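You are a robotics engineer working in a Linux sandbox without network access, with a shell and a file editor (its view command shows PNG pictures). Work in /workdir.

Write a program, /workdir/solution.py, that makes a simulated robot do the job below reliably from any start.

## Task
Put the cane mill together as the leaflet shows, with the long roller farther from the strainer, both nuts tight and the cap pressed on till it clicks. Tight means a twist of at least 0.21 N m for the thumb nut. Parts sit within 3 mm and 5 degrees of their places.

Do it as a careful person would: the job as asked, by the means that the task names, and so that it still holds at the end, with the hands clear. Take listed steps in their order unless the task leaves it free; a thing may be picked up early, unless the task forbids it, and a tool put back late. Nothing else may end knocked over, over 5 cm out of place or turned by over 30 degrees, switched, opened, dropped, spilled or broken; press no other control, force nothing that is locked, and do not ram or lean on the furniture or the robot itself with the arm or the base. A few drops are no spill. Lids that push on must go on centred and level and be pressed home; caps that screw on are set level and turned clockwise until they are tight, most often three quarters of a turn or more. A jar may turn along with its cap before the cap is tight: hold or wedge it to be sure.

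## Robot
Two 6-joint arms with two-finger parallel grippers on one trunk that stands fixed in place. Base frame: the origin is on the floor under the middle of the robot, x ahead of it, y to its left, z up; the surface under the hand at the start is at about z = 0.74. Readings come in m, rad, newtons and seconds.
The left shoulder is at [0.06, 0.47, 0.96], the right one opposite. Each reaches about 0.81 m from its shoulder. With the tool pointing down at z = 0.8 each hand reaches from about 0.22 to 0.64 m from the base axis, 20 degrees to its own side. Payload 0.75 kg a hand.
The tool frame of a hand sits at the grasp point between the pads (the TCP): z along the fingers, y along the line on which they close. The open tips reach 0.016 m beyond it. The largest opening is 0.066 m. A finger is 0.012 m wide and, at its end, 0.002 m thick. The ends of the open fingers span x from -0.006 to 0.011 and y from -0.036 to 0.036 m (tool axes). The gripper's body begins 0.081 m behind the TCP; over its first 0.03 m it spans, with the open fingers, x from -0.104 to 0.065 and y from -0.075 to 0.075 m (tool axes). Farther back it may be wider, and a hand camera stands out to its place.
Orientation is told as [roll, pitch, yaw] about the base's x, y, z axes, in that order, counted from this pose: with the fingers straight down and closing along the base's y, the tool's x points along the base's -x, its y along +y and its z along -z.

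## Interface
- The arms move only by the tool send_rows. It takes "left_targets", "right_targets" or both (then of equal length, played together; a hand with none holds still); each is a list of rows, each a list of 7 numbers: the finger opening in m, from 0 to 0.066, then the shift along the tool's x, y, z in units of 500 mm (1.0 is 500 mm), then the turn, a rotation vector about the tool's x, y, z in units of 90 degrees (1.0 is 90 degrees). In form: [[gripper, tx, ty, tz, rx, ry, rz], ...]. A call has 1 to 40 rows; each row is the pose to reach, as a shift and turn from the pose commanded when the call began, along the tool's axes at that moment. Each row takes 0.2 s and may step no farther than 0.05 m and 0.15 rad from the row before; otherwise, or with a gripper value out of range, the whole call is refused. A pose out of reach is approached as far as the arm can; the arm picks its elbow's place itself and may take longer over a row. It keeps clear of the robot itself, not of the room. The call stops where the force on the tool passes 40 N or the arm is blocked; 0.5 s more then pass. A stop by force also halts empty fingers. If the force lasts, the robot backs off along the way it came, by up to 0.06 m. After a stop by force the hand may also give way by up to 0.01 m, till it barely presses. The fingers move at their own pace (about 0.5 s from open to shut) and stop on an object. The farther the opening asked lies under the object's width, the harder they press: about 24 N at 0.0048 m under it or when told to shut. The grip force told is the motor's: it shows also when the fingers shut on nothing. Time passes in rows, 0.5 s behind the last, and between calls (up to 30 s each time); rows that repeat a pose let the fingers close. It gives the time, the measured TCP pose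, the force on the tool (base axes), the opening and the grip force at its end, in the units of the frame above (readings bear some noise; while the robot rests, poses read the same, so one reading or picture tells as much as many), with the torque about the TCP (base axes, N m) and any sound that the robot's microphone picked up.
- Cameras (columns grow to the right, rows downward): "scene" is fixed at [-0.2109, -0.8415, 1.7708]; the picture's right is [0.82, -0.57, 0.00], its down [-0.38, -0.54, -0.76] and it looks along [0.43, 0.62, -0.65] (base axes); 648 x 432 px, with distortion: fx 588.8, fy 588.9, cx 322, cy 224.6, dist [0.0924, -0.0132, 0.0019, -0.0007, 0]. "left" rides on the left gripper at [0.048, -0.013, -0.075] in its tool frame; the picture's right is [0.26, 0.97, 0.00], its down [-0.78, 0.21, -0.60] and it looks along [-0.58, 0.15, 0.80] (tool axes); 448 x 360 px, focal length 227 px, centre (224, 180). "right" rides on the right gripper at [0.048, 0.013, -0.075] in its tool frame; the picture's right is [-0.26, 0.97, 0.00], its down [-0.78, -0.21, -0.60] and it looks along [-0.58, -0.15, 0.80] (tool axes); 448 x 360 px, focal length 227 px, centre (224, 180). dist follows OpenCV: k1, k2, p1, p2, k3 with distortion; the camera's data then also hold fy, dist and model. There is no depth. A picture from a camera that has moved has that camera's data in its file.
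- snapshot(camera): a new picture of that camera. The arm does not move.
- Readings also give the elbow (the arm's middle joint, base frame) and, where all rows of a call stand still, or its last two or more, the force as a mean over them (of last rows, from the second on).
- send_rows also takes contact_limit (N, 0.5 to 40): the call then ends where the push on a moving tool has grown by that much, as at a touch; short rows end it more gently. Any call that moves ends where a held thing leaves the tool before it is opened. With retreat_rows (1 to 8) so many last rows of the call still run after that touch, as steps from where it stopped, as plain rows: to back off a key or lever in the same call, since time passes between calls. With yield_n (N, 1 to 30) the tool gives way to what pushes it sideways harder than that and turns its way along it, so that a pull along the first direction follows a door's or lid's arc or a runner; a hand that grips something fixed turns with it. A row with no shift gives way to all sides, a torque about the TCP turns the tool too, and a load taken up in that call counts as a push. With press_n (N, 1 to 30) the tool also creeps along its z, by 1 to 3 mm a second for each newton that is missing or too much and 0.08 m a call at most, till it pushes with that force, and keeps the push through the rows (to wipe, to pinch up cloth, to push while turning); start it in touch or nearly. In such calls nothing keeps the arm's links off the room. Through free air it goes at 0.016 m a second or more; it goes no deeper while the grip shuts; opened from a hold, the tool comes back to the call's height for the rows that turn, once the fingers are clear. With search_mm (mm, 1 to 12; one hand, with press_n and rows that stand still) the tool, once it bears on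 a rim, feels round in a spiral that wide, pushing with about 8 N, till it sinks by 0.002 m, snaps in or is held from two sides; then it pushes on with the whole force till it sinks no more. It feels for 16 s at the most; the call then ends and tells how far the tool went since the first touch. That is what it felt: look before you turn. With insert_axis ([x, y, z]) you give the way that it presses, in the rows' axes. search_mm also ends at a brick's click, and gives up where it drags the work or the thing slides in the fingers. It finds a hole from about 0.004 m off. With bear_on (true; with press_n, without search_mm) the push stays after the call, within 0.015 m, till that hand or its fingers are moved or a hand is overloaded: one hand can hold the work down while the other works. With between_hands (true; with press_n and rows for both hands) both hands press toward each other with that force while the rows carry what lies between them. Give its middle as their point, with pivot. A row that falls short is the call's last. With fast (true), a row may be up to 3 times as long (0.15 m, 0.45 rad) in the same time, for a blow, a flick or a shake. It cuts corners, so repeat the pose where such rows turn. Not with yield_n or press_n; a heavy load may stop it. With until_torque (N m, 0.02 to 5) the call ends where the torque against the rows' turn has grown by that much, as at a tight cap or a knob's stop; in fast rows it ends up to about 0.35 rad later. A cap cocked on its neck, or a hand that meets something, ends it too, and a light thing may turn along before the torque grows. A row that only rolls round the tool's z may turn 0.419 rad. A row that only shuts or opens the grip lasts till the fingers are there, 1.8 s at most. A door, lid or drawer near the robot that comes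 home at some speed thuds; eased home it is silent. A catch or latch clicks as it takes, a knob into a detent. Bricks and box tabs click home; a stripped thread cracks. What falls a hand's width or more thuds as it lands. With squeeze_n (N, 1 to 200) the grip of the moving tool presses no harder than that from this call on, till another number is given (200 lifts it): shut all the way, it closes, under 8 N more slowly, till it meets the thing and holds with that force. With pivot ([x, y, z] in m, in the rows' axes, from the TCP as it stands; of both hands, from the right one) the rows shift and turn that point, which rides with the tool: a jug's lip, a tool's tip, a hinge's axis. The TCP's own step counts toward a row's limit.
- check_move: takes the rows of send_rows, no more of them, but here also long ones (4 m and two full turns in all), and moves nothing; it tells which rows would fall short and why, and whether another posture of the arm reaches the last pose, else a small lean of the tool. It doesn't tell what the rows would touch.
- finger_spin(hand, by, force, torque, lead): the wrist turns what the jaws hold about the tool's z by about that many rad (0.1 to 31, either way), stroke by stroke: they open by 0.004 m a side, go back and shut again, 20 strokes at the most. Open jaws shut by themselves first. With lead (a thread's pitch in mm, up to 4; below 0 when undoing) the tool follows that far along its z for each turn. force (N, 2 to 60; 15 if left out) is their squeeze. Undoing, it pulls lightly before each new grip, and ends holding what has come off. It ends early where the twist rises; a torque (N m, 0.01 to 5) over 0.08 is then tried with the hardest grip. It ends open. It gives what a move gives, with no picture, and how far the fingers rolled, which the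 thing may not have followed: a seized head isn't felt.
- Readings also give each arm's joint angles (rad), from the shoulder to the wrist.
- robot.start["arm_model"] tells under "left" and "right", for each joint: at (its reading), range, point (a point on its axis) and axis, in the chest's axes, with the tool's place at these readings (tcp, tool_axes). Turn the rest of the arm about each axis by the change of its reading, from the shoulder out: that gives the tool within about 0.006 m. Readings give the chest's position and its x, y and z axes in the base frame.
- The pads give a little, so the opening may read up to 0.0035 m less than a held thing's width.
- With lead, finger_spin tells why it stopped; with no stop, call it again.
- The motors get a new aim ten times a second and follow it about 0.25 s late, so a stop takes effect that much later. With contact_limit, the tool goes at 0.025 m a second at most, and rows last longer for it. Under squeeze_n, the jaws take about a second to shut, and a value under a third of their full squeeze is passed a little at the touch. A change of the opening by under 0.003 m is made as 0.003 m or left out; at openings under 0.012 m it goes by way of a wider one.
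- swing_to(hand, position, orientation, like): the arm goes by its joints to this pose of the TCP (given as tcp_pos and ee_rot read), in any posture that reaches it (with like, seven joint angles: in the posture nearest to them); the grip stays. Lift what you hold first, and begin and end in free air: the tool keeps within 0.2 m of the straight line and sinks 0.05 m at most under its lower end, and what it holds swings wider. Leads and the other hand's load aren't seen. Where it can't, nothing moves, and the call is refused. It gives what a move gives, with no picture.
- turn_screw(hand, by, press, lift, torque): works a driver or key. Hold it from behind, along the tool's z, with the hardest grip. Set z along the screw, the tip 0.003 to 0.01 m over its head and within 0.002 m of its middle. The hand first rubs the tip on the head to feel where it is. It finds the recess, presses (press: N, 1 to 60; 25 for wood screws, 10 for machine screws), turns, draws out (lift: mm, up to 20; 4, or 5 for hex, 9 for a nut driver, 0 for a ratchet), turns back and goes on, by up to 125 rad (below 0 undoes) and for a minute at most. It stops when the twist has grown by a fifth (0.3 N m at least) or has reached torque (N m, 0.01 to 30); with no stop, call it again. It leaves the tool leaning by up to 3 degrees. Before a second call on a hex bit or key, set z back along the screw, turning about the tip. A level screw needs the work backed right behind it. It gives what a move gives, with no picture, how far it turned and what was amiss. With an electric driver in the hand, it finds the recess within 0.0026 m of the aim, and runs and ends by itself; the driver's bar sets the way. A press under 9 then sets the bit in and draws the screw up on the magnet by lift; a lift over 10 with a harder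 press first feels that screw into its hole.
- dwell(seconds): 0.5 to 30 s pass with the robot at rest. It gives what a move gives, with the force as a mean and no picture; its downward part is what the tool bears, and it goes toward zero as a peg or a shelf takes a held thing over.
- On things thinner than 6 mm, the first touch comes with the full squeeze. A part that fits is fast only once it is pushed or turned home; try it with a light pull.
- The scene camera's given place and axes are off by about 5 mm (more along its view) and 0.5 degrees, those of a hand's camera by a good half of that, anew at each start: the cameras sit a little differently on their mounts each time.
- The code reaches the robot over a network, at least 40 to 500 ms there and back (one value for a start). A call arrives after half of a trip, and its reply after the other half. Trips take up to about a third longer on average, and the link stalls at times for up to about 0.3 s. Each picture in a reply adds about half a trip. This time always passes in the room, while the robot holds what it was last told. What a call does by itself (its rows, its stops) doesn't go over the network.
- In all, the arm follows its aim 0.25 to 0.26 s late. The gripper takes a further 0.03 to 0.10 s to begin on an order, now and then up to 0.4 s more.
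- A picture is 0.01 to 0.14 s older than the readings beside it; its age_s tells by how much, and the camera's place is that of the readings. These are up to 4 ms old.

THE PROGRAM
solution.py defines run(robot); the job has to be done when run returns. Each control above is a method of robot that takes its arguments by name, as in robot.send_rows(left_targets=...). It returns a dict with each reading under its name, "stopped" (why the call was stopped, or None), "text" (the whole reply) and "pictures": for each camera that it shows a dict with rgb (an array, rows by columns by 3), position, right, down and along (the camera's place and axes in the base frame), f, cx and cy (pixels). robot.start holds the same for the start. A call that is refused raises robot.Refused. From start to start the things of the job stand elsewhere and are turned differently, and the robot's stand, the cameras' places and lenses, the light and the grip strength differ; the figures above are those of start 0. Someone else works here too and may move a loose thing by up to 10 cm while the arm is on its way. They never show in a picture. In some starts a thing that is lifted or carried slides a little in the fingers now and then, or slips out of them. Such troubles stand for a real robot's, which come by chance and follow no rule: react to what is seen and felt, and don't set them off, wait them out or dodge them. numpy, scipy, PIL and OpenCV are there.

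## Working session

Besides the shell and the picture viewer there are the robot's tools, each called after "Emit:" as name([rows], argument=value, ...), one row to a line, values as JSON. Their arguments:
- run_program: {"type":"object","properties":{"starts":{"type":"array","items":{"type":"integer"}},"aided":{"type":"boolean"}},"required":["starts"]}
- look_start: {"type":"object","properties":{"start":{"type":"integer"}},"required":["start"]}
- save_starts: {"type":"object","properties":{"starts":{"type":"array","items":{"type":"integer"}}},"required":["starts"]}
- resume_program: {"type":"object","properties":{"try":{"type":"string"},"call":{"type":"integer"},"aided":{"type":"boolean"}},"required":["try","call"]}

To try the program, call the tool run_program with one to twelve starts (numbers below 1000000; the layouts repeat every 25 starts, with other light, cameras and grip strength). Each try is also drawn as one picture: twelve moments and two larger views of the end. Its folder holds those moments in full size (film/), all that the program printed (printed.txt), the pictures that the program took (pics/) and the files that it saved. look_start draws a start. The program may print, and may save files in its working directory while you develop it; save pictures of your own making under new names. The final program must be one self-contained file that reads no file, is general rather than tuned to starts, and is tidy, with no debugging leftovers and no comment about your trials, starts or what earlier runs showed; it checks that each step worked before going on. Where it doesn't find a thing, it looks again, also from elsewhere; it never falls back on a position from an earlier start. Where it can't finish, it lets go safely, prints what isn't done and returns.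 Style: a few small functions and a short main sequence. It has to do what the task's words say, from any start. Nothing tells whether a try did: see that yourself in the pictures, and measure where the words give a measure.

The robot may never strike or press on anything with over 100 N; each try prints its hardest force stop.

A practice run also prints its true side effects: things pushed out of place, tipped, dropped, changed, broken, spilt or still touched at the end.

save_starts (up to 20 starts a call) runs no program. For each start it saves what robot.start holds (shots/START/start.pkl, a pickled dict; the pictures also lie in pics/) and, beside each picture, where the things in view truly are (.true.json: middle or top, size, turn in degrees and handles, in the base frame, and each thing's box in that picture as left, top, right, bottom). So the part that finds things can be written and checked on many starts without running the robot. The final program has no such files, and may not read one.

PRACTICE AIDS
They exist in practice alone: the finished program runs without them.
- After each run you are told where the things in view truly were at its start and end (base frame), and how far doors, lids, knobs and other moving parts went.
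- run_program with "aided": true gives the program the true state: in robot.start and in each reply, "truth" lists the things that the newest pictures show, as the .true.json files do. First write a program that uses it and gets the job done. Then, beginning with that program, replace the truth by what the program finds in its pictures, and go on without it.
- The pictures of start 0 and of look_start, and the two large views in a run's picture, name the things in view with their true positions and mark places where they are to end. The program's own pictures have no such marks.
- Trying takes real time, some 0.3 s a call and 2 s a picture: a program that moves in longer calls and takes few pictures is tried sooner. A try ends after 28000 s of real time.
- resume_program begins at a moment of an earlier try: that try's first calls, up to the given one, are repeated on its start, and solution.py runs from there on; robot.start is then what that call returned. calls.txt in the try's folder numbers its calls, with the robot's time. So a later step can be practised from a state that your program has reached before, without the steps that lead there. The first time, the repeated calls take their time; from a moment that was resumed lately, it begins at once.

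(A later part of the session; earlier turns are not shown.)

```bash
cd /workdir && cat src/j_find.py src/l_survey.py
```

```text
# ---------------------------------------------------------------- finding things in many pictures at once

# Means and spreads of lightness, red over green, yellow over blue (logarithms against the table's) and of roughness.
COLOURS = {"table": [(-0.05, 0.005, 0.015, 0.1), (0.1, 0.025, 0.04, 0.2)],
           "steel": [(-0.4, -0.025, -0.05, 0.5), (0.3, 0.035, 0.075, 0.35)],
           "black": [(-1.5, -0.05, -0.12, 0.6), (0.4, 0.04, 0.06, 0.4)],
           "green": [(-0.9, -0.65, -0.11, 0.5), (0.4, 0.2, 0.07, 0.5)],
           "red": [(-0.75, 1.0, 0.45, 0.5), (0.35, 0.3, 0.17, 0.5)],
           "bronze": [(-0.6, 0.22, 0.55, 0.5), (0.5, 0.12, 0.22, 0.5)]}
PAINT = {"bridge": "green", "crank": "green", "gear": "black", "nut": "black", "bush": "bronze", "cap": "red"}
COMPACT = ("bush", "strainer", "nut", "gear", "cap")
LOOKS_ALIKE = {"guide": 2 * np.pi, "crank": 2 * np.pi, "bridge": np.pi, "gear": np.pi / 2}
OVERHEAD = View({"rgb": np.zeros((480, 480, 3), np.uint8), "f": 1000, "cx": 240, "cy": 240}, pose(UP, np.diag([1, -1, -1])))


def traits(view):
    """Each pixel's share in the colours and the way its edge would run if level, weighted by how steeply it looks down."""
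    flat = np.float32((np.stack(np.meshgrid(*map(np.arange, view.mask.shape[::-1])), -1) - view.centre) / view.focal)
    rays = np.float32(np.dstack([flat, np.ones(view.mask.shape)]) @ view.camera[:3, :3].T)
    weight = np.maximum(-unit(rays)[..., 2], 0) ** 4 * ~view.mask / (view.eye[2] - TABLE_Z) ** 2
    ground = view.eye + rays * (TABLE_Z - view.eye[2]) / np.minimum(rays[..., 2:], -1e-3)
    rgb = cv2.GaussianBlur(view.rgb.astype(np.float32), (0, 0), 0.6) + 4
    dx, dy = (slope * SLOPE_UNIT for slope in view.slopes)
    energy = np.sum(dx * dx + dy * dy, -1)
    rough = cv2.GaussianBlur(energy / (energy + 0.04 ** 2), (0, 0), 1.5)
    samples = rgb[(weight > 0) & (rough < 0.3) & (np.abs(ground[..., 0] - 0.5) < 0.2) & (np.abs(ground[..., 1]) < 0.48)]
    if len(samples) < 3000:
        samples, weight = rgb.reshape(-1, 3), 0 * weight
    warmth = samples[:, 0] - samples[:, 2]
    tints = np.log(rgb / np.median(samples[warmth >= np.median(warmth)], 0)) @ [[1 / 3, 1, 0.5], [1 / 3, -1, 0.5], [1 / 3, 0, -1]]
    shares = np.dstack([(1 + np.sum(((np.dstack([tints, rough]) - mean) / spread) ** 2, -1) / 6) ** -5 / np.prod(spread)
                        for mean, spread in COLOURS.values()])
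    right, down, along = view.camera[0, :3] + 1j * view.camera[1, :3]
    doubled = np.sum((dx * (right - flat[..., :1] * along) + dy * (down - flat[..., 1:] * along)) ** 2, -1)
    doubled *= energy / (energy + 0.07 ** 2) / (np.abs(doubled) + 1e-12)
    layers = np.concatenate([shares / shares.sum(-1, keepdims=True), np.dstack([doubled.real, doubled.imag, np.ones_like(weight)])], -1, dtype=np.float32)
    return cv2.pyrDown(layers * np.float32(500 * np.minimum(weight, 60))[..., None]).astype(np.int16)


def inner_points(shape, count):
    """Points spread through a shape's solids."""
    corners = edge_points(shape)
    points = np.random.default_rng(0).uniform(corners.min(0), corners.max(0), (30 * count, 3))
    inside = np.any(np.all(np.c_[points, np.ones(len(points))] @ shape.solids.transpose(0, 2, 1) < -0.0005, 2), 0)
    return points[inside][:count]


def attitudes(shape, tilts, sides=1, period=2 * np.pi):
    """Rotations in families: a shape tilted (degrees) to so many sides, each with the yaws to try; on end they repeat by the period."""
    radius = np.linalg.norm(np.ptp(edge_points(shape), axis=0)) / 2
    return [(about(1, np.radians(tilt)) @ about(2, 2 * np.pi * side / sides), np.arange(0, 2 * np.pi if tilt % 180 else period, 0.01 / radius))
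            for tilt in tilts for side in range(sides if tilt % 180 else 1)]


class Volume:
    """What the views agree on, at each point of the room over the table."""
    CELL, CORNER, SIZE = np.array([3, 3, 4]) * MM, np.array([0.13, -0.66, TABLE_Z]), (240, 440)

    def __init__(self, views, height):
        self.views, images = views, [traits(view) for view in views]
        self.layers = np.zeros((len(COLOURS) + 2, *self.SIZE, int(height / self.CELL[2]) + 1), np.int8)
        for level in range(self.layers.shape[-1]):
            total = np.zeros((*self.SIZE, len(self.layers) + 1), np.float32)
            for view, image in zip(views, images):
                plane = np.c_[[0, self.CELL[1], 0], [self.CELL[0], 0, 0], self.CORNER + level * self.CELL * UP - view.eye]
                matrix = np.diag([0.5, 0.5, 1]) @ view.lens @ view.camera[:3, :3].T @ plane
                total += cv2.warpPerspective(image, matrix, self.SIZE[::-1], flags=cv2.INTER_LINEAR | cv2.WARP_INVERSE_MAP)
            self.layers[..., level] = np.moveaxis(100 * total[..., :-1] / (total[..., -1:] + 150), -1, 0)
        bare = cv2.morphologyEx((self.layers[0, ..., 0] > 50).astype(np.uint8), cv2.MORPH_OPEN, np.ones((9, 9), np.uint8))
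        border = max(cv2.findContours(bare, cv2.RETR_EXTERNAL, cv2.CHAIN_APPROX_SIMPLE)[0], key=cv2.contourArea)
        self.table = np.argwhere(cv2.fillConvexPoly(np.zeros_like(bare), cv2.convexHull(border), 1)) * self.CELL[:2] + self.CORNER[:2]

    def read(self, layer, places, offsets):
        """A layer's values (0 to 1) at each offset (columns) from each place (rows)."""
        cells, steps = (np.rint(points / self.CELL).astype(np.int32) for points in (places - self.CORNER, offsets))
        _, _, width, height = self.layers.shape
        columns = ((cells[:, 0] * width + cells[:, 1]) * height)[:, None] + (steps[:, 0] * width + steps[:, 1]) * height
        return np.take(self.layers[layer], columns + np.clip(cells[:, 2:] + steps[:, 2], 0, height - 1), mode="clip") * np.float32(0.01)

    def explain(self, shape, colour):
        """Fades a colour around a thing that accounts for it."""
        corners = np.rint((edge_points(shape) - self.CORNER) / self.CELL).astype(np.int32)[:, 1::-1]
        area = cv2.fillConvexPoly(np.zeros(self.SIZE, np.uint8), cv2.convexHull(corners.copy()), 1)
        self.layers[list(COLOURS).index(colour), cv2.dilate(area, np.ones((7, 7), np.uint8)) > 0] //= 3

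    def search(self, shape, colour, families, terrain, count, places, painted=None):
        """The likeliest poses, best first, of a shape that rests on the terrain. It has the colour all over or in a painted part."""
        layer, body = list(COLOURS).index(colour), inner_points(painted or shape, 40)
        middle, hull, found = body.mean(0), load_balls(shape)[:, :3], []
        places = np.c_[places, terrain.heights(places)]
        paint = self.read(layer, places, np.outer(np.arange(4, 40, 8) * MM, UP)).max(1)
        coarse = np.all(np.rint((places - self.CORNER) / self.CELL)[:, :2] % 2 == 0, 1)
        places = places[(paint > 0.25) & (coarse | (len(families) == 1))]
        for tilted, yaws in families:
            feet = (hull - middle) @ tilted.T
            feet = feet[np.argsort(feet[:, 2])][::1 + len(feet) // 80]
            T = pose(-tilted @ middle - feet[0] * UP, tilted)
            edges, normals, _ = outline(shape.at(T), OVERHEAD, spacing=4)
            edges, normals = edges[::1 + len(edges) // 70], normals[::1 + len(edges) // 70] @ [1, -1j]
            for R in about(2, yaws):
                at = np.c_[places[:, :2], terrain.rest(places, (feet - feet[0] * UP) @ R.T)]
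                paint = self.read(layer, at, apply(T, body) @ R.T).mean(1)
                at, paint = at[paint > 0.2], paint[paint > 0.2]
                doubled = (normals * (R[0, 0] + 1j * R[1, 0])) ** 2 / len(edges)
                scores = paint * (0.15 * paint + self.read(-2, at, edges @ R.T) @ doubled.real + self.read(-1, at, edges @ R.T) @ doubled.imag)
                found += [(scores[i], pose(at[i], R) @ T) for i in peaks(at, scores, count)]
        ends = np.array([apply(T, [hull.min(0), hull.max(0)]).ravel() for _, T in found])
        return [found[i] for i in peaks(ends, np.array([score for score, _ in found]), count, 0.03)]


def best_views(views, T, count, others=Shape()):
    """The views that show most of a place, from nearest and steepest."""
    points = T[:3, 3] + np.r_[np.c_[0.025 * polygon(6), np.zeros(6)], [0.03 * UP]]

    def worth(view):
        sight = view.eye - T[:3, 3]
        shown = view.shows(view.project(points)) & ~hidden(others.solids, view.eye, points)
        return shown.mean() ** 2 * (sight @ view.camera[:3, 2] < 0) * sight[2] / (sight @ sight)
    return sorted(views, key=worth)[-count:]


def find_mill(views):
    """Where one arm's views show the mill, and how well it fits there."""
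    volume = Volume(views, 0.06)
    guesses = volume.search(BASE, "steel", attitudes(BASE, [0]), Terrain([]), 8, volume.table[::3])
    fits = [fit(BASE, T, [view], [0.01] * 3 + [0.05] * 3, search=15, reaches=(8, 6, 4, 2))
            for _, T in guesses for view in best_views(views, T, 2)]
    T, found, _ = max(fits, key=lambda result: result[1] * min(result[2], 150), default=(pose(), 0, 0))
    return pose([*T[:2, 3], TABLE_Z], yaw=yaw_of(T)), found


def find_fixtures(volume, mill):
    """The leaflet, which stands behind the mill, and the rollers' holder."""
    ground, fixtures = Terrain([BASE.at(mill)]), []
    behind = volume.table[volume.table[:, 0] > mill[0, 3] + 0.1]
    for score, T in volume.search(LEAFLET_FOOT, "steel", [(np.eye(3), np.arange(-0.6, 0.6, 0.03))], ground, 1, behind):
        fixtures += [LEAFLET.at(T)] * int(score > 0.12)
    free = volume.table[Terrain(fixtures).heights(volume.table) < TABLE_Z + 0.035]
    for score, T in volume.search(HOLDER, "bronze", attitudes(HOLDER, [0], period=np.pi), ground, 1, free):
        fixtures += [HOLDER.at(T)] * int(score > 0.25)
    return fixtures, free


HINT_SWAY = 0.03
TUMBLES = [about(2, yaw) @ about(1, tilt) for tilt, count in ((0, 1), (1, 6), (np.pi / 2, 10), (2.1, 6), (np.pi, 1))
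           for yaw in np.arange(count) * 2 * np.pi / count]


def find_part(volume, kind, terrain, others, places, fallen, hints=()):
    """Where a part of this kind shows best, upright or also fallen, and how well it fits there."""
    middle = inner_points(SHAPES[kind], 40).mean(0)
    shape, sides = SHAPES[kind].at(pose(-middle)), 4 if kind in ("guide", "bridge", "crank") else 1
    painted = CRANK_ARM.at(pose(-middle)) if kind == "crank" else None

    def match(score, guess, sway):
        views = best_views(volume.views, guess, 5, others)
        T, found, count = fit(shape, guess, views, [0.006, 0.006, 0.003, sway, sway, 0.15], others, search=4, reaches=(4, 3, 2))
        sights = [unit(view.eye - T[:3, 3]) for view in views if len(outline(shape.at(T), view, others)[0]) >= 8]
        parallax = np.ptp(sights, axis=0).max() if sights else 0
        found *= min(1, count / 60, 0.3 + 2.5 * parallax) * (1 if sway == HINT_SWAY else terrain.bears(shape.at(T)))
        return found * score ** 0.25 * (1 - sway), score, T, found

    matches = [(0, 0, pose(), 0)] + [match(0.3, T @ pose(middle), HINT_SWAY) for T in hints]
    for tilts, sway, count in [([0], 0.01, 6), (range(60, 121, 10) if kind in ROLLERS else range(15, 181, 15), 0.15, 14)][:1 + fallen]:
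        families = attitudes(shape, tilts, sides, LOOKS_ALIKE.get(kind, 0.01))
        matches += [match(score, T, sway) for score, T in volume.search(shape, PAINT.get(kind, "steel"), families, terrain, count, places, painted)]
    if fallen and kind in COMPACT:
        merits, scores, poses, _ = map(np.array, zip(*matches))
        for best, R in itertools.product(peaks(poses[:, :3, 3], merits, 3), TUMBLES):
            height = terrain.rest(poses[[best], :3, 3], load_balls(shape)[:, :3] @ R.T)[0]
            matches.append(match(scores[best], pose([*poses[best, :2, 3], height], R), 0.15))
    find_part.matches = [(m[0], m[2] @ pose(-middle), m[3]) for m in matches]  # dbg
    *_, T, found = max(matches, key=lambda result: result[0])
    flip = about(0, np.pi * (kind == "bridge" and T[2, 2] < 0))
    return T @ pose(rotation=flip) @ pose(-middle), found


def longest(rollers, views, others):
    """Which of these rollers' poses shows the long one's shaft best."""
    end = loft(square(5.1), [(1, 128), (1, 144.7)]) + PIN
    return np.argmax([fit(end, T, best_views(views, T @ pose(0.13 * UP), 5, others), [0.002] * 3 + [0.01, 0.01, 0.3], others, search=2)[1]
                      for T in rollers])


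# ---------------------------------------------------------------- taking stock

# Where each hand looks over the table from: its reach (m), its heading toward the middle, its tilt and its spin (degrees).
LOOKOUTS = [(0.27, 12, -5, 0), (0.27, 52, -5, 0), (0.38, 70, 3, 0), (0.38, 44, 3, 0), (0.38, 16, 3, 0), (0.5, 28, 10, 0), (0.5, 54, 14, 0),
            (0.65, 56, 33, 170), (0.65, 34, 33, 170), (0.65, 10, 33, 170)]
# Views of one place: the distance (m), the heading against the straight way, the least tilt and the spin (rad).
MILL_VIEWS = [(0.3, 0.7, 0.25, 0.5), (0.27, 0, 0.3, 1), (0.26, 0, 0.45, 0), (0.27, 0, 0.3, -1), (0.3, -0.7, 0.25, -0.5), (0.36, 0, 0.6, 0)]
STEEP_VIEWS = [(0.26, 0.9, 0, 0), (0.26, 0, -0.3, 0), (0.26, -0.9, 0, 0), (0.26, -0.2, 0.1, 1.5), (0.26, 0, 0.1, 2.8)]
PLAINEST = ["bridge", "crank", "gear", "bush", "cap", "strainer", SHORT, LONG, "guide", "nut"]


def tour(cell, arm, tools):
    """Takes a picture from each tool pose, keeping above all that may stand on the table."""
    cell.use(arm)
    terrain, shots = Terrain([STAND, UNKNOWN] + cell.fixtures + cell.shapes()), []
    for T in tools:
        with contextlib.suppress(Setback):
            cell.travel(arm, T, terrain, rungs=RUNGS)
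        shots.append(arm.snapshot())
    if arm.mount is arm.given_mount:
        find_mount(arm, [picture for picture, _ in shots])
    return [arm.view(*shot) for shot in shots]


def look_round(cell, arm):
    tools, inward, swerve = [], -np.sign(arm.shoulder[1]), cell.dice.uniform(-0.15, 0.15) * (cell.mill is not None or cell.setbacks > 0)
    for reach, *angles in LOOKOUTS:
        heading, tilt, spin = np.radians(angles) * [inward, 1, inward] + [swerve, 0, 0]
        tools.append(pose(arm.shoulder * [1, 1, 0] + about(2, heading) @ [reach, 0, 1.03], aimed(heading, tilt) @ about(2, spin)))
    return tour(cell, arm, tools)


def look_closely(cell, arm, target, choices):
    terrain, (x, y, _), tools = Terrain([UNKNOWN] + cell.fixtures + cell.shapes()), arm.outward(pose(target)), []
    for distance, heading, tilt, spin in choices:
        axes = aimed(np.full(10, np.arctan2(y, x) + heading), tilt + 0.1 * np.arange(10)) @ about(2, spin)
        options = np.array([pose(target - R @ apply(arm.mount, unit(np.array([0, -0.3, 1])) * distance), R) for R in axes])
        options = raised(options, np.maximum(0.045 - terrain.clearance(options, gripper_balls(OPEN)), 0))
        tools += list(options[arm.ease(arm.backward(options)) > 0.4][:1])
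    return tour(cell, arm, tools)


def nearest_arms(cell, place):
    return sorted(cell.arms, key=lambda arm: np.linalg.norm(place - arm.shoulder) - 0.08 * (arm is cell.busy))


def find_bearings(cell):
    """Finds the mill and learns the arms' errors from it. Gives the views taken."""
    rounds = [look_round(cell, arm) for arm in cell.arms]
    mill, found = max(map(find_mill, rounds), key=lambda sight: sight[1])
    P('mill seen', mm(mill[:2, 3]), mm(yaw_of(mill)), found)  # dbg
    if found < 0.4:
        raise Setback("the mill is nowhere to be seen")
    views = sum(rounds + [look_closely(cell, arm, apply(mill, 0.05 * UP), MILL_VIEWS) for arm in cell.arms[::-1]], [])
    cell.mill = calibrate(cell.arms, views, mill)
    return views


def unexplained(cell, views):
    """The room as the views show it, with all known things faded."""
    volume = Volume(views, max(edge_points(shape)[:, 2].max() for shape in cell.shapes()) - TABLE_Z + 0.02)
    for shape, kind in zip(cell.shapes(), ["base"] + [part.kind for part in cell.parts]):
        volume.explain(shape, PAINT.get(kind, "steel"))
    if cell.table is None:
        cell.fixtures, free = find_fixtures(volume, cell.mill)
        cell.table = free[np.min([np.linalg.norm(free - arm.shoulder[:2], axis=1) for arm in cell.arms], 0) < 0.82]
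    for shape in cell.fixtures + [HANDLE.at(part.pose) for part in cell.parts if part.kind == "crank"]:
        volume.explain(shape, "bronze")
    return volume


def identify(cell, views, seat=None, around=None):
    """Finds the missing parts in the views, first those that stand plainly upright. What is in doubt gets a closer look."""
    volume = unexplained(cell, views)
    cell.rollers_told &= not set(ROLLERS) <= set(cell.missing())

    def find(room, kind, fallen, place, radius):
        places = cell.table if place is None else cell.table[np.linalg.norm(cell.table - place[:2], axis=1) < radius]
        hints = [raised(T, height) for height in (0, 0.008) for T in cell.goals(seat)[:1]] if seat and seat.kind == kind else []
        return find_part(room, SHORT if kind == LONG and not cell.rollers_told else kind, cell.terrain(), sum(cell.shapes(), Shape()), places, fallen, hints)

    for fallen, least in ((False, 0.58), (False, 0.48), (True, 0.48), (True, 0.48)):
        for kind in sorted(cell.missing(), key=lambda kind: (fallen and kind not in ROLLERS, PLAINEST.index(kind))):
            T, found = find(volume, kind, fallen, around, 0.22)
            P(' found', kind, fallen, 'f %.2f' % found, mm(T[:3, 3]), round(np.degrees(tilt_of(T))))  # dbg
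            if found > (0.3 if fallen else least):
                volume.explain(SHAPES[kind].at(T), PAINT.get(kind, "steel"))
            if fallen and 0.3 < found < 0.6:
                middle = edge_points(SHAPES[kind].at(T)).mean(0)
                closer = unexplained(cell, best_views(views, T, 3) + look_closely(cell, nearest_arms(cell, middle)[0], middle, STEEP_VIEWS))
                T, found, before = *find(closer, kind, True, middle, 0.06), found
                found = max(found, before * (np.linalg.norm(edge_points(SHAPES[kind].at(T)).mean(0) - middle) < 0.008))
                P('  closer', 'f %.2f' % found, mm(T[:3, 3]), round(np.degrees(tilt_of(T))))  # dbg
            if found > least - max(FAINTNESS.get(kind, 0), min(0.03 * cell.setbacks, 0.09)) * fallen:
                cell.parts.append(Part(kind, T, fallen or kind in cell.tumbled))
    if not cell.rollers_told and len(both := cell.loose(LONG) + cell.loose(SHORT)) == 2:
        long = longest([part.pose for part in both], views, BASE.at(cell.mill))
        both[long].kind, both[1 - long].kind, cell.rollers_told = LONG, SHORT, True


def survey(cell):
    views = find_bearings(cell)
    cell.first_place = cell.mill[:3, 3]
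    identify(cell, views)
    if cell.missing():
        identify(cell, sum((look_round(cell, arm) for arm in cell.arms), views[-12:]))
    places = np.array([part.pose[:2, 3] for part in cell.parts] + [cell.mill[:2, 3]])
    cell.area = np.maximum(places.min(0), [0.25, -0.5]), np.minimum(places.max(0), [0.67, 0.5])


def recheck(cell, views, place):
    """Follows the mill if it has moved, and forgets the loose parts near a place that are no longer there."""
    assembly, doubt = cell.assembly(), [0.004, 0.004, 0.001, 0.002, 0.002, 0.02]
    T, found, count = fit(assembly, cell.mill, best_views(views, cell.mill, 3), doubt, search=8)
    if count > 200 and found < 0.5 and (sight := find_mill(views))[1] > 0.45:
        anew = fit(assembly, sight[0], best_views(views, sight[0], 3), doubt, search=8)
        T, found, count = anew if anew[1] > found + 0.05 else (T, found, count)
    P(' recheck mill', mm(difference(T, cell.mill)), 'f %.2f' % found, count)  # dbg
    if count > 400 and found > 0.4 and np.linalg.norm(difference(T, cell.mill) / np.repeat([0.003, 0.02], 3)) > 1:
        change = pose([*T[:2, 3], TABLE_Z], yaw=yaw_of(T)) @ inverse(cell.mill)
        cell.mill = change @ cell.mill
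        for part in cell.parts:
            part.pose = change @ part.pose if part.seat else part.pose
    for part in [part for part in cell.parts if not part.seat and np.linalg.norm((part.pose[:3, 3] - place)[:2]) < 0.12]:
        others = sum(cell.shapes(part), Shape())
        _, found, count = fit(SHAPES[part.kind], part.pose, best_views(views, part.pose, 3, others), [0.003] * 3 + [0.02] * 3, others, search=4)
        if count > 60 and found < 0.35:
            P(' gone', part.kind, found)  # dbg
            cell.parts.remove(part)


def look_about(cell, place, seat=None):
    """Brings what is known up to date near a place."""
    views, place = [], np.r_[place[:2], min(cell.terrain().heights(place[None])[0], TABLE_Z + 0.08)]
    for arm in nearest_arms(cell, place):
        views += look_closely(cell, arm, place, STEEP_VIEWS)
        if len(views) > 2:
            recheck(cell, views, place)
            if cell.missing():
                identify(cell, views, seat, place)
            if not cell.missing():
                return
```

```bash
cd /workdir && cat src/g_plan.py src/i_cell.py
```

```text
# ---------------------------------------------------------------- choosing grasps and carries

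HEADINGS = 24
TILTS = (-48, -40, -30, -15, 0, 10, 20, 28, 35, 41, 47, 53, 60, 70, 80, 90)
FALLEN_TILTS, FROM_BELOW, FAR_TILTS = (*TILTS, -90, -75, -60, 105, 120), range(120, 241, 15), (-44, -40, *range(36, 60, 2))


class Grip:
    """A way to hold a part: where the fingertips end on it and its width there (mm), at which tilts and from which sides (degrees).

    On a thin thing the fingers reach past that place by the depth (mm).
    """

    def __init__(self, tips, width, tilts, sides=(0,), cost=0.0, depth=0, inside=False):
        self.width, self.opening, self.inside = width * MM, min(OPEN, (width + 12) * MM), inside
        tilt, heading = (angles.ravel() for angles in np.meshgrid(np.radians(tilts), np.radians(sides)))
        self.tools = np.array([pose(np.array(tips) * MM - axes @ PAD, axes) for axes in aimed(heading, tilt)])
        self.tools = raised(self.tools, 0.005 * (np.cos(tilt) + np.sign(np.cos(tilt) + 0.3) * np.abs(np.sin(tilt)))) @ pose(depth * MM * UP)
        self.costs = cost + 0.2 * np.abs(wrap(tilt - 0.2, np.pi))


ROLLER_GRIPS = [Grip((0, 0, 50), 47.5, FALLEN_TILTS), Grip((0, 0, 84), 15.6, FALLEN_TILTS, cost=0.3)]
GRIPS = {
    "bush": [Grip((0, 0, 8.5), 31.5, FALLEN_TILTS), Grip((0, 0, 13), 31.5, FAR_TILTS, cost=1),
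             Grip((0, 0, 10), 23.4, FROM_BELOW), Grip((0, 0, 17.5), 31.5, FROM_BELOW, cost=0.1)],
    "strainer": [Grip((0, 0, 27), 12, FALLEN_TILTS), Grip((0, 0, 33), 12, FAR_TILTS, cost=1),
                 Grip((0, 0, 16), 41, (105, -105, *FROM_BELOW), cost=0.3)],
    LONG: ROLLER_GRIPS,
    SHORT: ROLLER_GRIPS,
    "guide": [Grip((15, 0, 69), 52, FALLEN_TILTS, (0, 180), depth=4), Grip((15, 0, 72.5), 4, TILTS, (90, 270), 0.2),
              Grip((7, 0, 48), 20.1, TILTS, (90, 270), 0.3, depth=-16), Grip((0.5, 0, 51), 40.4, (30, 40, *range(46, 70, 2), 75, 90, 105, 120), cost=0.8)],
    "bridge": [Grip((0, 0, 1.5), 48, TILTS, (90,)), Grip((0, 0, 3), 33, (-20, -10, 0, 10, 20, 28, 35, 41, 47), cost=0.6, inside=True)],
    "nut": [Grip((0, 0, 5), 30, FALLEN_TILTS), Grip((0, 0, 11), 30, FAR_TILTS, cost=1), Grip((0, 0, 14.5), 30, FROM_BELOW)],
    "gear": [Grip((0, 0, 12), 26, TILTS, range(0, 90, 15)), Grip((0, 0, 16), 26, FAR_TILTS, range(0, 90, 5), 1),
             Grip((0, 0, 10), 60.6, (90, 105, *FROM_BELOW), (0, 30, 60), 0.3)],
    "crank": [Grip((45, 0, 1.2), 16.6, TILTS, (0, 180)), Grip((106.9, 0, 30), 21.2, TILTS, range(0, 360, 15), 1)],
    "cap": [Grip((0, 0, 4), 24.4, FALLEN_TILTS), Grip((0, 0, 10), 24.4, FAR_TILTS, cost=1), Grip((0, 0, 12), 24.4, FROM_BELOW)],
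}
SYMMETRY = {"guide": 1, "crank": 1, "bridge": 2, "gear": 4}


def spins(T, count):
    return T @ np.array([pose(yaw=2 * np.pi * k / count) for k in range(count)])


def turns_of(kind, T, count=3 * HEADINGS):
    """The poses in which a part fills the same room as in T; so many of them if it is round."""
    return spins(T, SYMMETRY.get(kind, count))


def merits(arm, terrain, tools, opening, rise, most=1):
    """How well the arm reaches each tool pose from above and keeps clear there: 1 is well, under 0 not at all."""
    merit = np.minimum(arm.ease(arm.backward(tools)), arm.ease(arm.backward(raised(tools, rise))) + 0.15)
    merit = np.minimum(merit, most - 1.5 * np.abs(tools[:, 2, 1]))
    near = np.flatnonzero(merit > -0.2)
    if len(near):
        merit[near] = np.minimum(merit[near], (arm.clearance(terrain, tools[near], gripper_balls(opening)) + 0.002) / 0.011)
    return merit


@functools.cache
def fitting(kind, grip, up):
    """Which of a grip's tool poses can come down on the part without touching it, when this direction of it points up."""
    T = pose([0, 0, TABLE_Z + 0.4], Rotation.align_vectors([UP], [up])[0].as_matrix())
    balls = BODY_BALLS if grip.inside else gripper_balls(grip.opening)
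    return Terrain([SHAPES[kind].at(T)], (-0.24, -0.24), (320, 320)).clearance(T @ grip.tools, balls) > 0.002


def grasp_merits(arm, terrain, kind, grip, poses, rise=0.03, wanted=True):
    """The merit of each of a grip's tool poses (columns) with the part in each of these poses (rows)."""
    tools = poses[:, None] @ grip.tools
    sound = (np.abs(tools[..., 2, 1]) < 0.6) & (tools[..., 2, 2] < 0.1) & wanted
    for row in np.flatnonzero(sound.any(1)):
        sound[row] &= fitting(kind, grip, tuple(np.round(poses[row, 2, :3] * 20)))
    merit = np.full(sound.shape, -1.0)
    merit[sound] = merits(arm, terrain, tools[sound], grip.opening, rise)
    return merit


Plan = collections.namedtuple("Plan", "score ease part arm grip tool start goal seat")


class Carries:
    """The best carry of a part from each of some starts (rows) to each of some goals (columns), which are a seat's or on the table.

    An overloaded shoulder must not have to rise for it.
    """

    def __init__(self, cell, part, starts, goals, seat=None):
        self.cell, self.part, self.starts, self.goals, self.seat, self.ways = cell, part, starts, goals, seat, []
        self.scores, self.picks = np.full((len(starts), len(goals)), -1.0), np.zeros((len(starts), len(goals)), int)
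        self.terrain, (drop, rise, hover) = cell.terrain(part), heights_at(seat)
        for arm, grip in itertools.product(cell.arms, GRIPS[part.kind]):
            here, there = self.ends(arm, grip, [(starts, 0.03), (raised(goals, drop), rise - drop)])
            for k in np.flatnonzero((here.max(0) > 0) & (there.max(0) > 0)):
                first, last = arm.backward(starts @ grip.tools[k]), arm.backward(raised(goals, hover) @ grip.tools[k])
                steepest = np.where(arm.moment(first, WEIGHTS.get(part.kind, 0)) > SHOULDER_TORQUE - 0.3, first[:, 1], -9)
                arrival = np.minimum(there[:, k], (last[:, 2] - LIFTING_BEND) / 0.25)
                worst = np.minimum(np.minimum.outer(here[:, k], arrival), (last[:, 1] - steepest[:, None]) / 0.08)
                bonus = 0.3 * np.exp(-grip.costs[k] / 0.3) + 0.1 * np.exp(-np.abs(first[:, None, 3] - last[:, 3]) / 2) + cell.whim()
                score = np.minimum(worst, 1 - 0.5 * grip.costs[k].clip(0, 1)) + 0.1 * np.add.outer(here[:, k], there[:, k])
                score = np.where(worst > 0, score + bonus * np.minimum(1, 2 * worst), -1)
                self.picks[score > self.scores] = len(self.ways)
                self.scores = np.maximum(self.scores, score)
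                self.ways.append((here[:, k], arm, grip, grip.tools[k]))

    def ends(self, arm, grip, sides):
        """The grasps' merits at the starts and at the goals. Where there are many poses, only the likely grasps are judged."""
        found, wanted = {}, True
        for side in np.argsort([len(poses) for poses, _ in sides]):
            found[side] = grasp_merits(arm, self.terrain, self.part.kind, grip, *sides[side], wanted)
            worth = found[side].max(0) - 0.01 * grip.costs
            wanted = (worth > 0) & (np.argsort(np.argsort(-worth)) < 10 + 3000 // len(sides[1 - side][0]))
        return found[0], found[1]

    def hazard(self, plan):
        """What a heavy part risks on its way, as the arm cannot lift it freely."""
        ghost = copy.copy(plan.arm)
        ghost.burden, ghost.width, ghost.q = WEIGHTS[plan.part.kind], plan.grip.width, plan.arm.readings_for(plan.start @ plan.tool)
        end = raised(plan.goal @ plan.tool, self.seat.rise if self.seat else 0)
        return max(ghost.route(end, self.terrain, SHAPES[plan.part.kind].at(inverse(plan.tool)), RUNGS[1:])[0] - 3, 0) / 20

    def best(self, scores):
        """The plan for the goal that scores best once its hazard is taken off, if any is left."""
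        plans = []
        for goal in peaks(np.c_[self.goals[:, :2, 3], 0.05 * self.goals[:, :2, 0]], scores, 25):
            if all(plan.score < scores[goal] for plan in plans):
                start = self.scores[:, goal].argmax()
                eases, *way = self.ways[self.picks[start, goal]]
                plan = Plan(scores[goal], eases[start], self.part, *way, self.starts[start], self.goals[goal], self.seat)
                plans.append(plan._replace(score=plan.score - self.hazard(plan)) if self.part.kind in WEIGHTS else plan)
        return best_of(plans)


def best_of(plans):
    return max((plan for plan in plans if plan and plan.score > 0), key=lambda plan: plan.score, default=None)


def heights_at(seat):
    """The heights over a goal from and to which the hand has to reach, and that at which a heavy part arrives."""
    return (seat.drop - 0.0025, seat.rise, 0.07 * (seat.kind in WEIGHTS)) if seat else (0.0, 0.03, 0.0)


def plan_direct(cell, part, seat, start=None):
    carries = Carries(cell, part, turns_of(part.kind, part.pose if start is None else start), cell.goals(seat), seat)
    return carries.best(carries.scores.max(0))


def plan_stopover(cell, part, seat, spots, onward, handy):
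    """The best carry to one of these spots, by how well the seat is reached from there, or how near it is to a handy place."""
    carries = Carries(cell, part, turns_of(part.kind, part.pose), spots)
    first = carries.scores.max(0)
    away = np.linalg.norm(spots[:, None, :2, 3] - handy, axis=2).min(1) + 0.1 * np.linalg.norm(spots[:, :2, 3] - part.pose[:2, 3], axis=1)
    for _ in range(8):
        scores = 0.3 * np.minimum(first, 0.8) + 0.7 * np.clip(onward, 0, 1) * np.clip(10 * first, 0, 1) + 0.3 * np.exp(-away / 0.15)
        if not (plan := carries.best(scores * (first > 0))):
            return None
        gaps = np.linalg.norm((spots - plan.goal) * [0.1, 0.1, 0.1, 1], axis=(1, 2))
        spot, sequel = gaps.argmin(), plan_direct(cell, part, seat, plan.goal)
        prospect = sequel.score if sequel else 0
        P(' relay', len(spots), 'first %.2f onward %.2f' % (first[spot], onward[spot]), 'sequel %.2f' % prospect, round(plan.score, 2), mm(plan.goal[:2, 3]))  # dbg
        if onward[spot] < prospect + 0.4:
            break
        onward = np.where(gaps < 0.1, np.minimum(onward, prospect), onward)
    return plan._replace(score=max(0.75 * min(first[spot], prospect, plan.score), 0.02 * plan.score))


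def plan_relay(cell, part, seat):
    """A carry to a free spot from which the seat can be reached, or toward one; a fallen part is turned as far upright as can be."""
    handy, count = (), SYMMETRY.get(part.kind, HEADINGS)
    for tilt in (0, 90, 105, 180) if tilt_of(part.pose) > 0.5 else (0,):
        spots = cell.spots(part, np.radians(tilt))
        if not len(spots):
            continue
        onward = Carries(cell, part, spots, cell.goals(seat), seat).scores.max(1)
        if tilt == 0:
            alike = np.c_[spots[:, :2, 3], np.rint(np.arctan2(spots[:, 1, 0], spots[:, 0, 0]) * HEADINGS / (2 * np.pi)) % (HEADINGS // count)]
            groups = np.unique(alike, axis=0, return_inverse=True)[1].ravel()
            onward = ndimage.maximum(onward, groups, np.arange(groups.max() + 1))[groups]
            handy = np.unique(spots[onward > 0.7 * onward.max(), :2, 3], axis=0)
        if len(handy) and (plan := plan_stopover(cell, part, seat, spots, onward, handy)):
            return plan
    return None


def foreseen_merit(cell, turn, kind, poses, rise=0.03):
    """How well a part can be held in one of these poses once so many seats are filled."""
    terrain = Terrain([STAND, BASE.at(cell.mill)] + cell.fixtures + [SHAPES[seat.kind].at(cell.mill @ seat.place) for seat in SEATS[:turn]])
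    return max(grasp_merits(arm, terrain, kind, grip, poses, rise).max() for arm in cell.arms for grip in GRIPS[kind])


def shut_in(cell, part):
    """Whether a loose part will be hard to reach by its turn, with the mill built up in front of it."""
    turn = max(index for index, seat in enumerate(SEATS) if seat.kind == part.kind)
    return turn > 4 and foreseen_merit(cell, turn, part.kind, turns_of(part.kind, part.pose)) < 0.4


def too_far(cell):
    """Whether the mill stands so far off that the bridge could not be set on it."""
    turn, seat = next((index, seat) for index, seat in enumerate(SEATS) if seat.kind == "bridge")
    return foreseen_merit(cell, turn, seat.kind, raised(cell.goals(seat), seat.drop), seat.rise) < 0.4


def plan_ahead(cell, seat):
    """While the mill is still low, a carry that fetches a part out from behind it."""
    parts = [part for part in cell.parts if seat is SEATS[0] and cell.setbacks < 4 and shut_in(cell, part)]
    return best_of(plan_relay(cell, part, next(seat for seat in SEATS[5:] if seat.kind == part.kind)) for part in parts)


def choose(cell, seat):
    """The best next carry toward filling a seat. A part that has fallen into the mill goes first; one that is in the way is moved."""
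    loose = cell.loose(seat.kind)
    for parts in ([part for part in loose if cell.on_mill(part)], loose):
        plan = best_of(plan_direct(cell, part, seat) for part in parts)
        if not plan or plan.score < 0.7 * 0.5 ** plan.part.stopovers:
            plan = best_of([plan] + [plan_relay(cell, part, seat) for part in parts])
        if plan:
            return plan
    raise Setback(f"no {seat.kind} is within reach")


# ---------------------------------------------------------------- the work place

class Seat:
    """A part's place in the mill, the heights over it at which the part may catch, the height to let go at (mm),
    and the roller whose shaft it goes over."""

    def __init__(self, kind, place, gates, drop=3.5, shaft=None):
        self.kind, self.place, self.gates, self.drop = kind, pose(np.array(place) * MM), np.array(gates) * MM, drop * MM
        self.rise, self.shaft = self.gates[0] + 0.012, shaft


SEATS = ([Seat("bush", (0, y, 47), [11], 9) for y in (SEAT_Y, -SEAT_Y)] + [Seat("strainer", (-46.2, -71.9, 31.7), [12])]
         + [Seat(SHORT, (0, -SEAT_Y, 50.3), [16.5]), Seat(LONG, (0, SEAT_Y, 50.3), [16.5])]
         + [Seat("guide", (-51, 0, 43.6), [15]), Seat("bridge", (0, 0, 136), [70, 25])]
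         + [Seat("bush", (0, SEAT_Y, 135.9), [70, 59], 15, LONG), Seat("bush", (0, -SEAT_Y, 135.9), [42], 15, SHORT)]
         + [Seat("nut", (0, y, 146.6), [14], 10) for y in (POST_Y, -POST_Y)]
         + [Seat("gear", (0, SEAT_Y, 156), [49.5, 39], 5, LONG), Seat("gear", (0, -SEAT_Y, 156), [21.6], 5.5, SHORT)]
         + [Seat("crank", (0, SEAT_Y, 178), [27.5, 17], 5.5, LONG), Seat("cap", (0, SEAT_Y, 195), [10.5], 7, LONG)])
KEYED, THREAD = ("gear", "crank"), 7.5 * MM


class Part:
    """A part as it was last seen or left, with how sure its turn is. A nut's height is the thread that it has yet to run down."""

    def __init__(self, kind, T, tumbled=False):
        self.kind, self.pose, self.tumbled, self.seat = kind, T, tumbled, None
        self.sureness, self.height, self.stopovers = 0.0, THREAD, 0

    @property
    def shape(self):
        return SHAPES[self.kind].at(self.pose)


def lookalikes(kind, T, tumbled=False):
    """The poses that a part may truly have when it seems from afar to have this one."""
    twists = {"gear": np.arange(-45, 45, 7.5), "nut": (0, -12, 12), LONG: range(-45, 45, 15), SHORT: range(-45, 45, 15)}.get(kind, (0,))
    poses = [T @ pose(yaw=np.radians(twist)) for twist in twists]
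    poses += [T @ pose(rotation=about(1, droop)) for droop in (0.07, 0.14) if kind == "crank"]
    flipped = pose(UP * edge_points(SHAPES[kind])[:, 2].max(), about(0, np.pi))
    return poses + [twisted @ flipped for twisted in poses if tumbled and kind in ("bush", "nut", "cap", "gear")]


class Cell:
    """The two arms and what is known of the things on the table."""

    def __init__(self, robot):
        self.arms = [Arm(robot, side) for side in ("left", "right")]
        self.busy, self.hold = self.arms[1], None
        self.mill, self.first_place, self.table, self.area, self.parts, self.fixtures = None, None, None, None, [], []
        self.setbacks, self.dice, self.tumbled, self.rollers_told = 0, np.random.default_rng(0), set(), False

    def whim(self):
        """A chance share in a choice's score, so that a way that fails is not tried over and over."""
        return self.dice.uniform(0, 0.12 * self.setbacks)

    def loose(self, kind):
        return [part for part in self.parts if part.kind == kind and not part.seat]

    def seated(self, kind):
        return [part for part in self.parts if part.kind == kind and part.seat]

    def occupant(self, seat):
        return next((part for part in self.parts if part.seat is seat), None)

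    def lose(self, part):
        """Forgets a part that has fallen from the fingers or from its seat, and may lie any way up."""
        self.parts.remove(part)
        self.tumbled.add(part.kind)

    def missing(self):
        return list((collections.Counter(seat.kind for seat in SEATS) - collections.Counter(part.kind for part in self.parts)).elements())

    def on_mill(self, part):
        return np.all(np.abs(apply(inverse(self.mill), part.pose[:3, 3])[:2] - TRAY.mean(0) * MM) < np.ptp(TRAY, axis=0) * MM / 2)

    def shapes(self, without=None):
        return [UNKNOWN if self.mill is None else BASE.at(self.mill)] + [part.shape for part in self.parts if part is not without]

    def terrain(self, without=None, besides=()):
        return Terrain([STAND, *besides] + self.fixtures + self.shapes(without))

    def assembly(self, without=None):
        """The mill as far as it is built, in its own frame."""
        return sum((part.shape.at(inverse(self.mill)) for part in self.parts if part.seat and part is not without), BASE)

    def goals(self, seat):
        """The poses in which a part fits a seat."""
        T = self.mill @ seat.place
        for shaft in self.seated(seat.shaft):
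            T[:3, :3] = shaft.pose[:3, :3]
        return spins(T, 4) if seat.kind in KEYED else turns_of(seat.kind, T, 2 * HEADINGS)

    def spots(self, part, tilt):
        """Poses in which a part, so tilted, would lie on the table and clear of the other things."""
        balls = load_balls(SHAPES[part.kind])
        attitudes = [about(2, 2 * np.pi * k / HEADINGS) @ about(1, side) for side in {tilt, -tilt} for k in range(HEADINGS)]
        points = [balls[:, :3] @ R.T for R in attitudes]
        places = np.stack(np.meshgrid(*(np.arange(low, high, 0.045) for low, high in zip(*self.area))), -1).reshape(-1, 2)
        terrain, spots = self.terrain(part), []
        for R, body in zip(attitudes, points):
            middle = (body.min(0) + body.max(0)) / 2
            free = terrain.gaps(np.c_[places, np.full(len(places), TABLE_Z + 0.02)][:, None] + (body - middle)[::3] * [1, 1, 0]).min(1) > 0.0199
            spots += [pose([*place - middle[:2], TABLE_Z - body[:, 2].min()], R) for place in places[free]]
        return np.array(spots)

    def travel(self, arm, T, terrain, load=None, rungs=RUNGS[1:]):
        """Rises, crosses over and comes down to a tool pose, by the way that keeps clearest."""
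        risk, across, descent = arm.route(T, terrain, load, rungs)
        if rungs[0]: P(' travel risk %.1f' % risk, len(across), len(descent))  # dbg
        arm.follow(across, pace=0.6 if arm.burden else 0.8 if descent else 0.95)
        if descent or (load is None and arm.opening < OPEN):
            arm.follow(descent, OPEN if load is None else None)

    def park(self, arm):
        self.travel(arm, pose([0.3, arm.shoulder[1] * 0.95, 1.08], aimed(0, 0.2)), self.terrain(), rungs=RUNGS)

    def use(self, arm):
        if self.busy is not arm:
            self.park(self.busy)
        self.busy = arm

    def sight_mill(self, view, guess, cover=None, doubt=1.0, without=None):
        """Where this arm, in this posture, sees the mill."""
        T, found, count = fit(self.assembly(without), guess, [view], np.repeat([0.003, 0.008], 3) * doubt, cover, search=5 * (doubt > 0.5), reaches=(4, 3, 2))
        note('mill', self.busy, view, 'base', T, found, self); self.found = found  # dbg
        if found < 0.25 and count > 150 and doubt > 0.5:
            raise Setback("the mill is not where it was")
        return T if found > 0.25 and count > 40 else guess

    def sight_part(self, view, part, guesses, doubt, search):
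        """Finds a loose part anew from close by, or else forgets it."""
        near = [other.shape for other in self.parts if other is not part and np.linalg.norm(other.pose[:3, 3] - part.pose[:3, 3]) < 0.2]
        sway, terrain = 0.008 if abs(np.cos(tilt_of(part.pose))) > 0.995 else 0.08, self.terrain(part)
        T, found, _ = max((fit(SHAPES[part.kind], guess, [view], [doubt, doubt, 0.004, sway, sway, 8 * doubt], sum(near, BASE.at(self.mill)),
                               search=search, reaches=(6, 4, 3, 2)) for guess in guesses),
                          key=lambda result: result[1] * terrain.bears(SHAPES[part.kind].at(result[0])) ** 0.5
                          * (1 + 0.04 * result[0][:3, 2] @ part.pose[:3, 2]))
        note('table', self.busy, view, part.kind, T, found, self)  # dbg
        P(' see', mm(difference(T, part.pose)), 'f %.2f' % found)  # dbg
        if found < 0.42 - FAINTNESS.get(part.kind, 0):
            self.parts.remove(part)
            raise Setback(f"the {part.kind} is not where it was")
        part.pose = T

    def sight_turn(self, view, part, seen, cover=Shape()):
        """Measures how a seated roller or gear is turned, weighed against what was seen before. Gives its pose as the arm sees it."""
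        place, others = seen @ inverse(self.mill) @ part.pose, self.assembly(part).at(seen) + cover
        period = np.pi / 2 if part.kind in SHAFT_ENDS else np.pi / 6
        T, found, count = max((fit(SHAFT_ENDS.get(part.kind, SHAPES[part.kind]), place @ pose(yaw=yaw), [view],
                                   [0.0007, 0.0007, 0.001, 0.001, 0.001, 0.15], others, search=2, reaches=(3, 2, 2))
                               for yaw in np.arange(-3, 3) * period / 6), key=lambda result: result[1])
        P('  turn', part.kind, mm(difference(T, place)), 'f %.2f' % found, count, 'yaw %.0f' % np.degrees(yaw_of(T))); truth(part)  # dbg
        note('shaft', self.busy, view, part.kind, T, found, self)  # dbg
        if found < 0.45 or count < 25:
            return place
        turn, weight = yaw_of(inverse(place) @ T), count * (found - 0.4)
        change = wrap(turn, period)
        change *= weight / (weight + part.sureness) if abs(change) < 0.2 else weight > part.sureness
        part.pose, part.sureness = part.pose @ pose(yaw=change), min(0.7 * part.sureness + weight, 20)
        return T @ pose(yaw=change - turn)

    def sight_shafts(self, view, seen):
        for roller in (self.seated(LONG) + self.seated(SHORT)) * len(self.seated("bridge")):
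            self.sight_turn(view, roller, seen)
```

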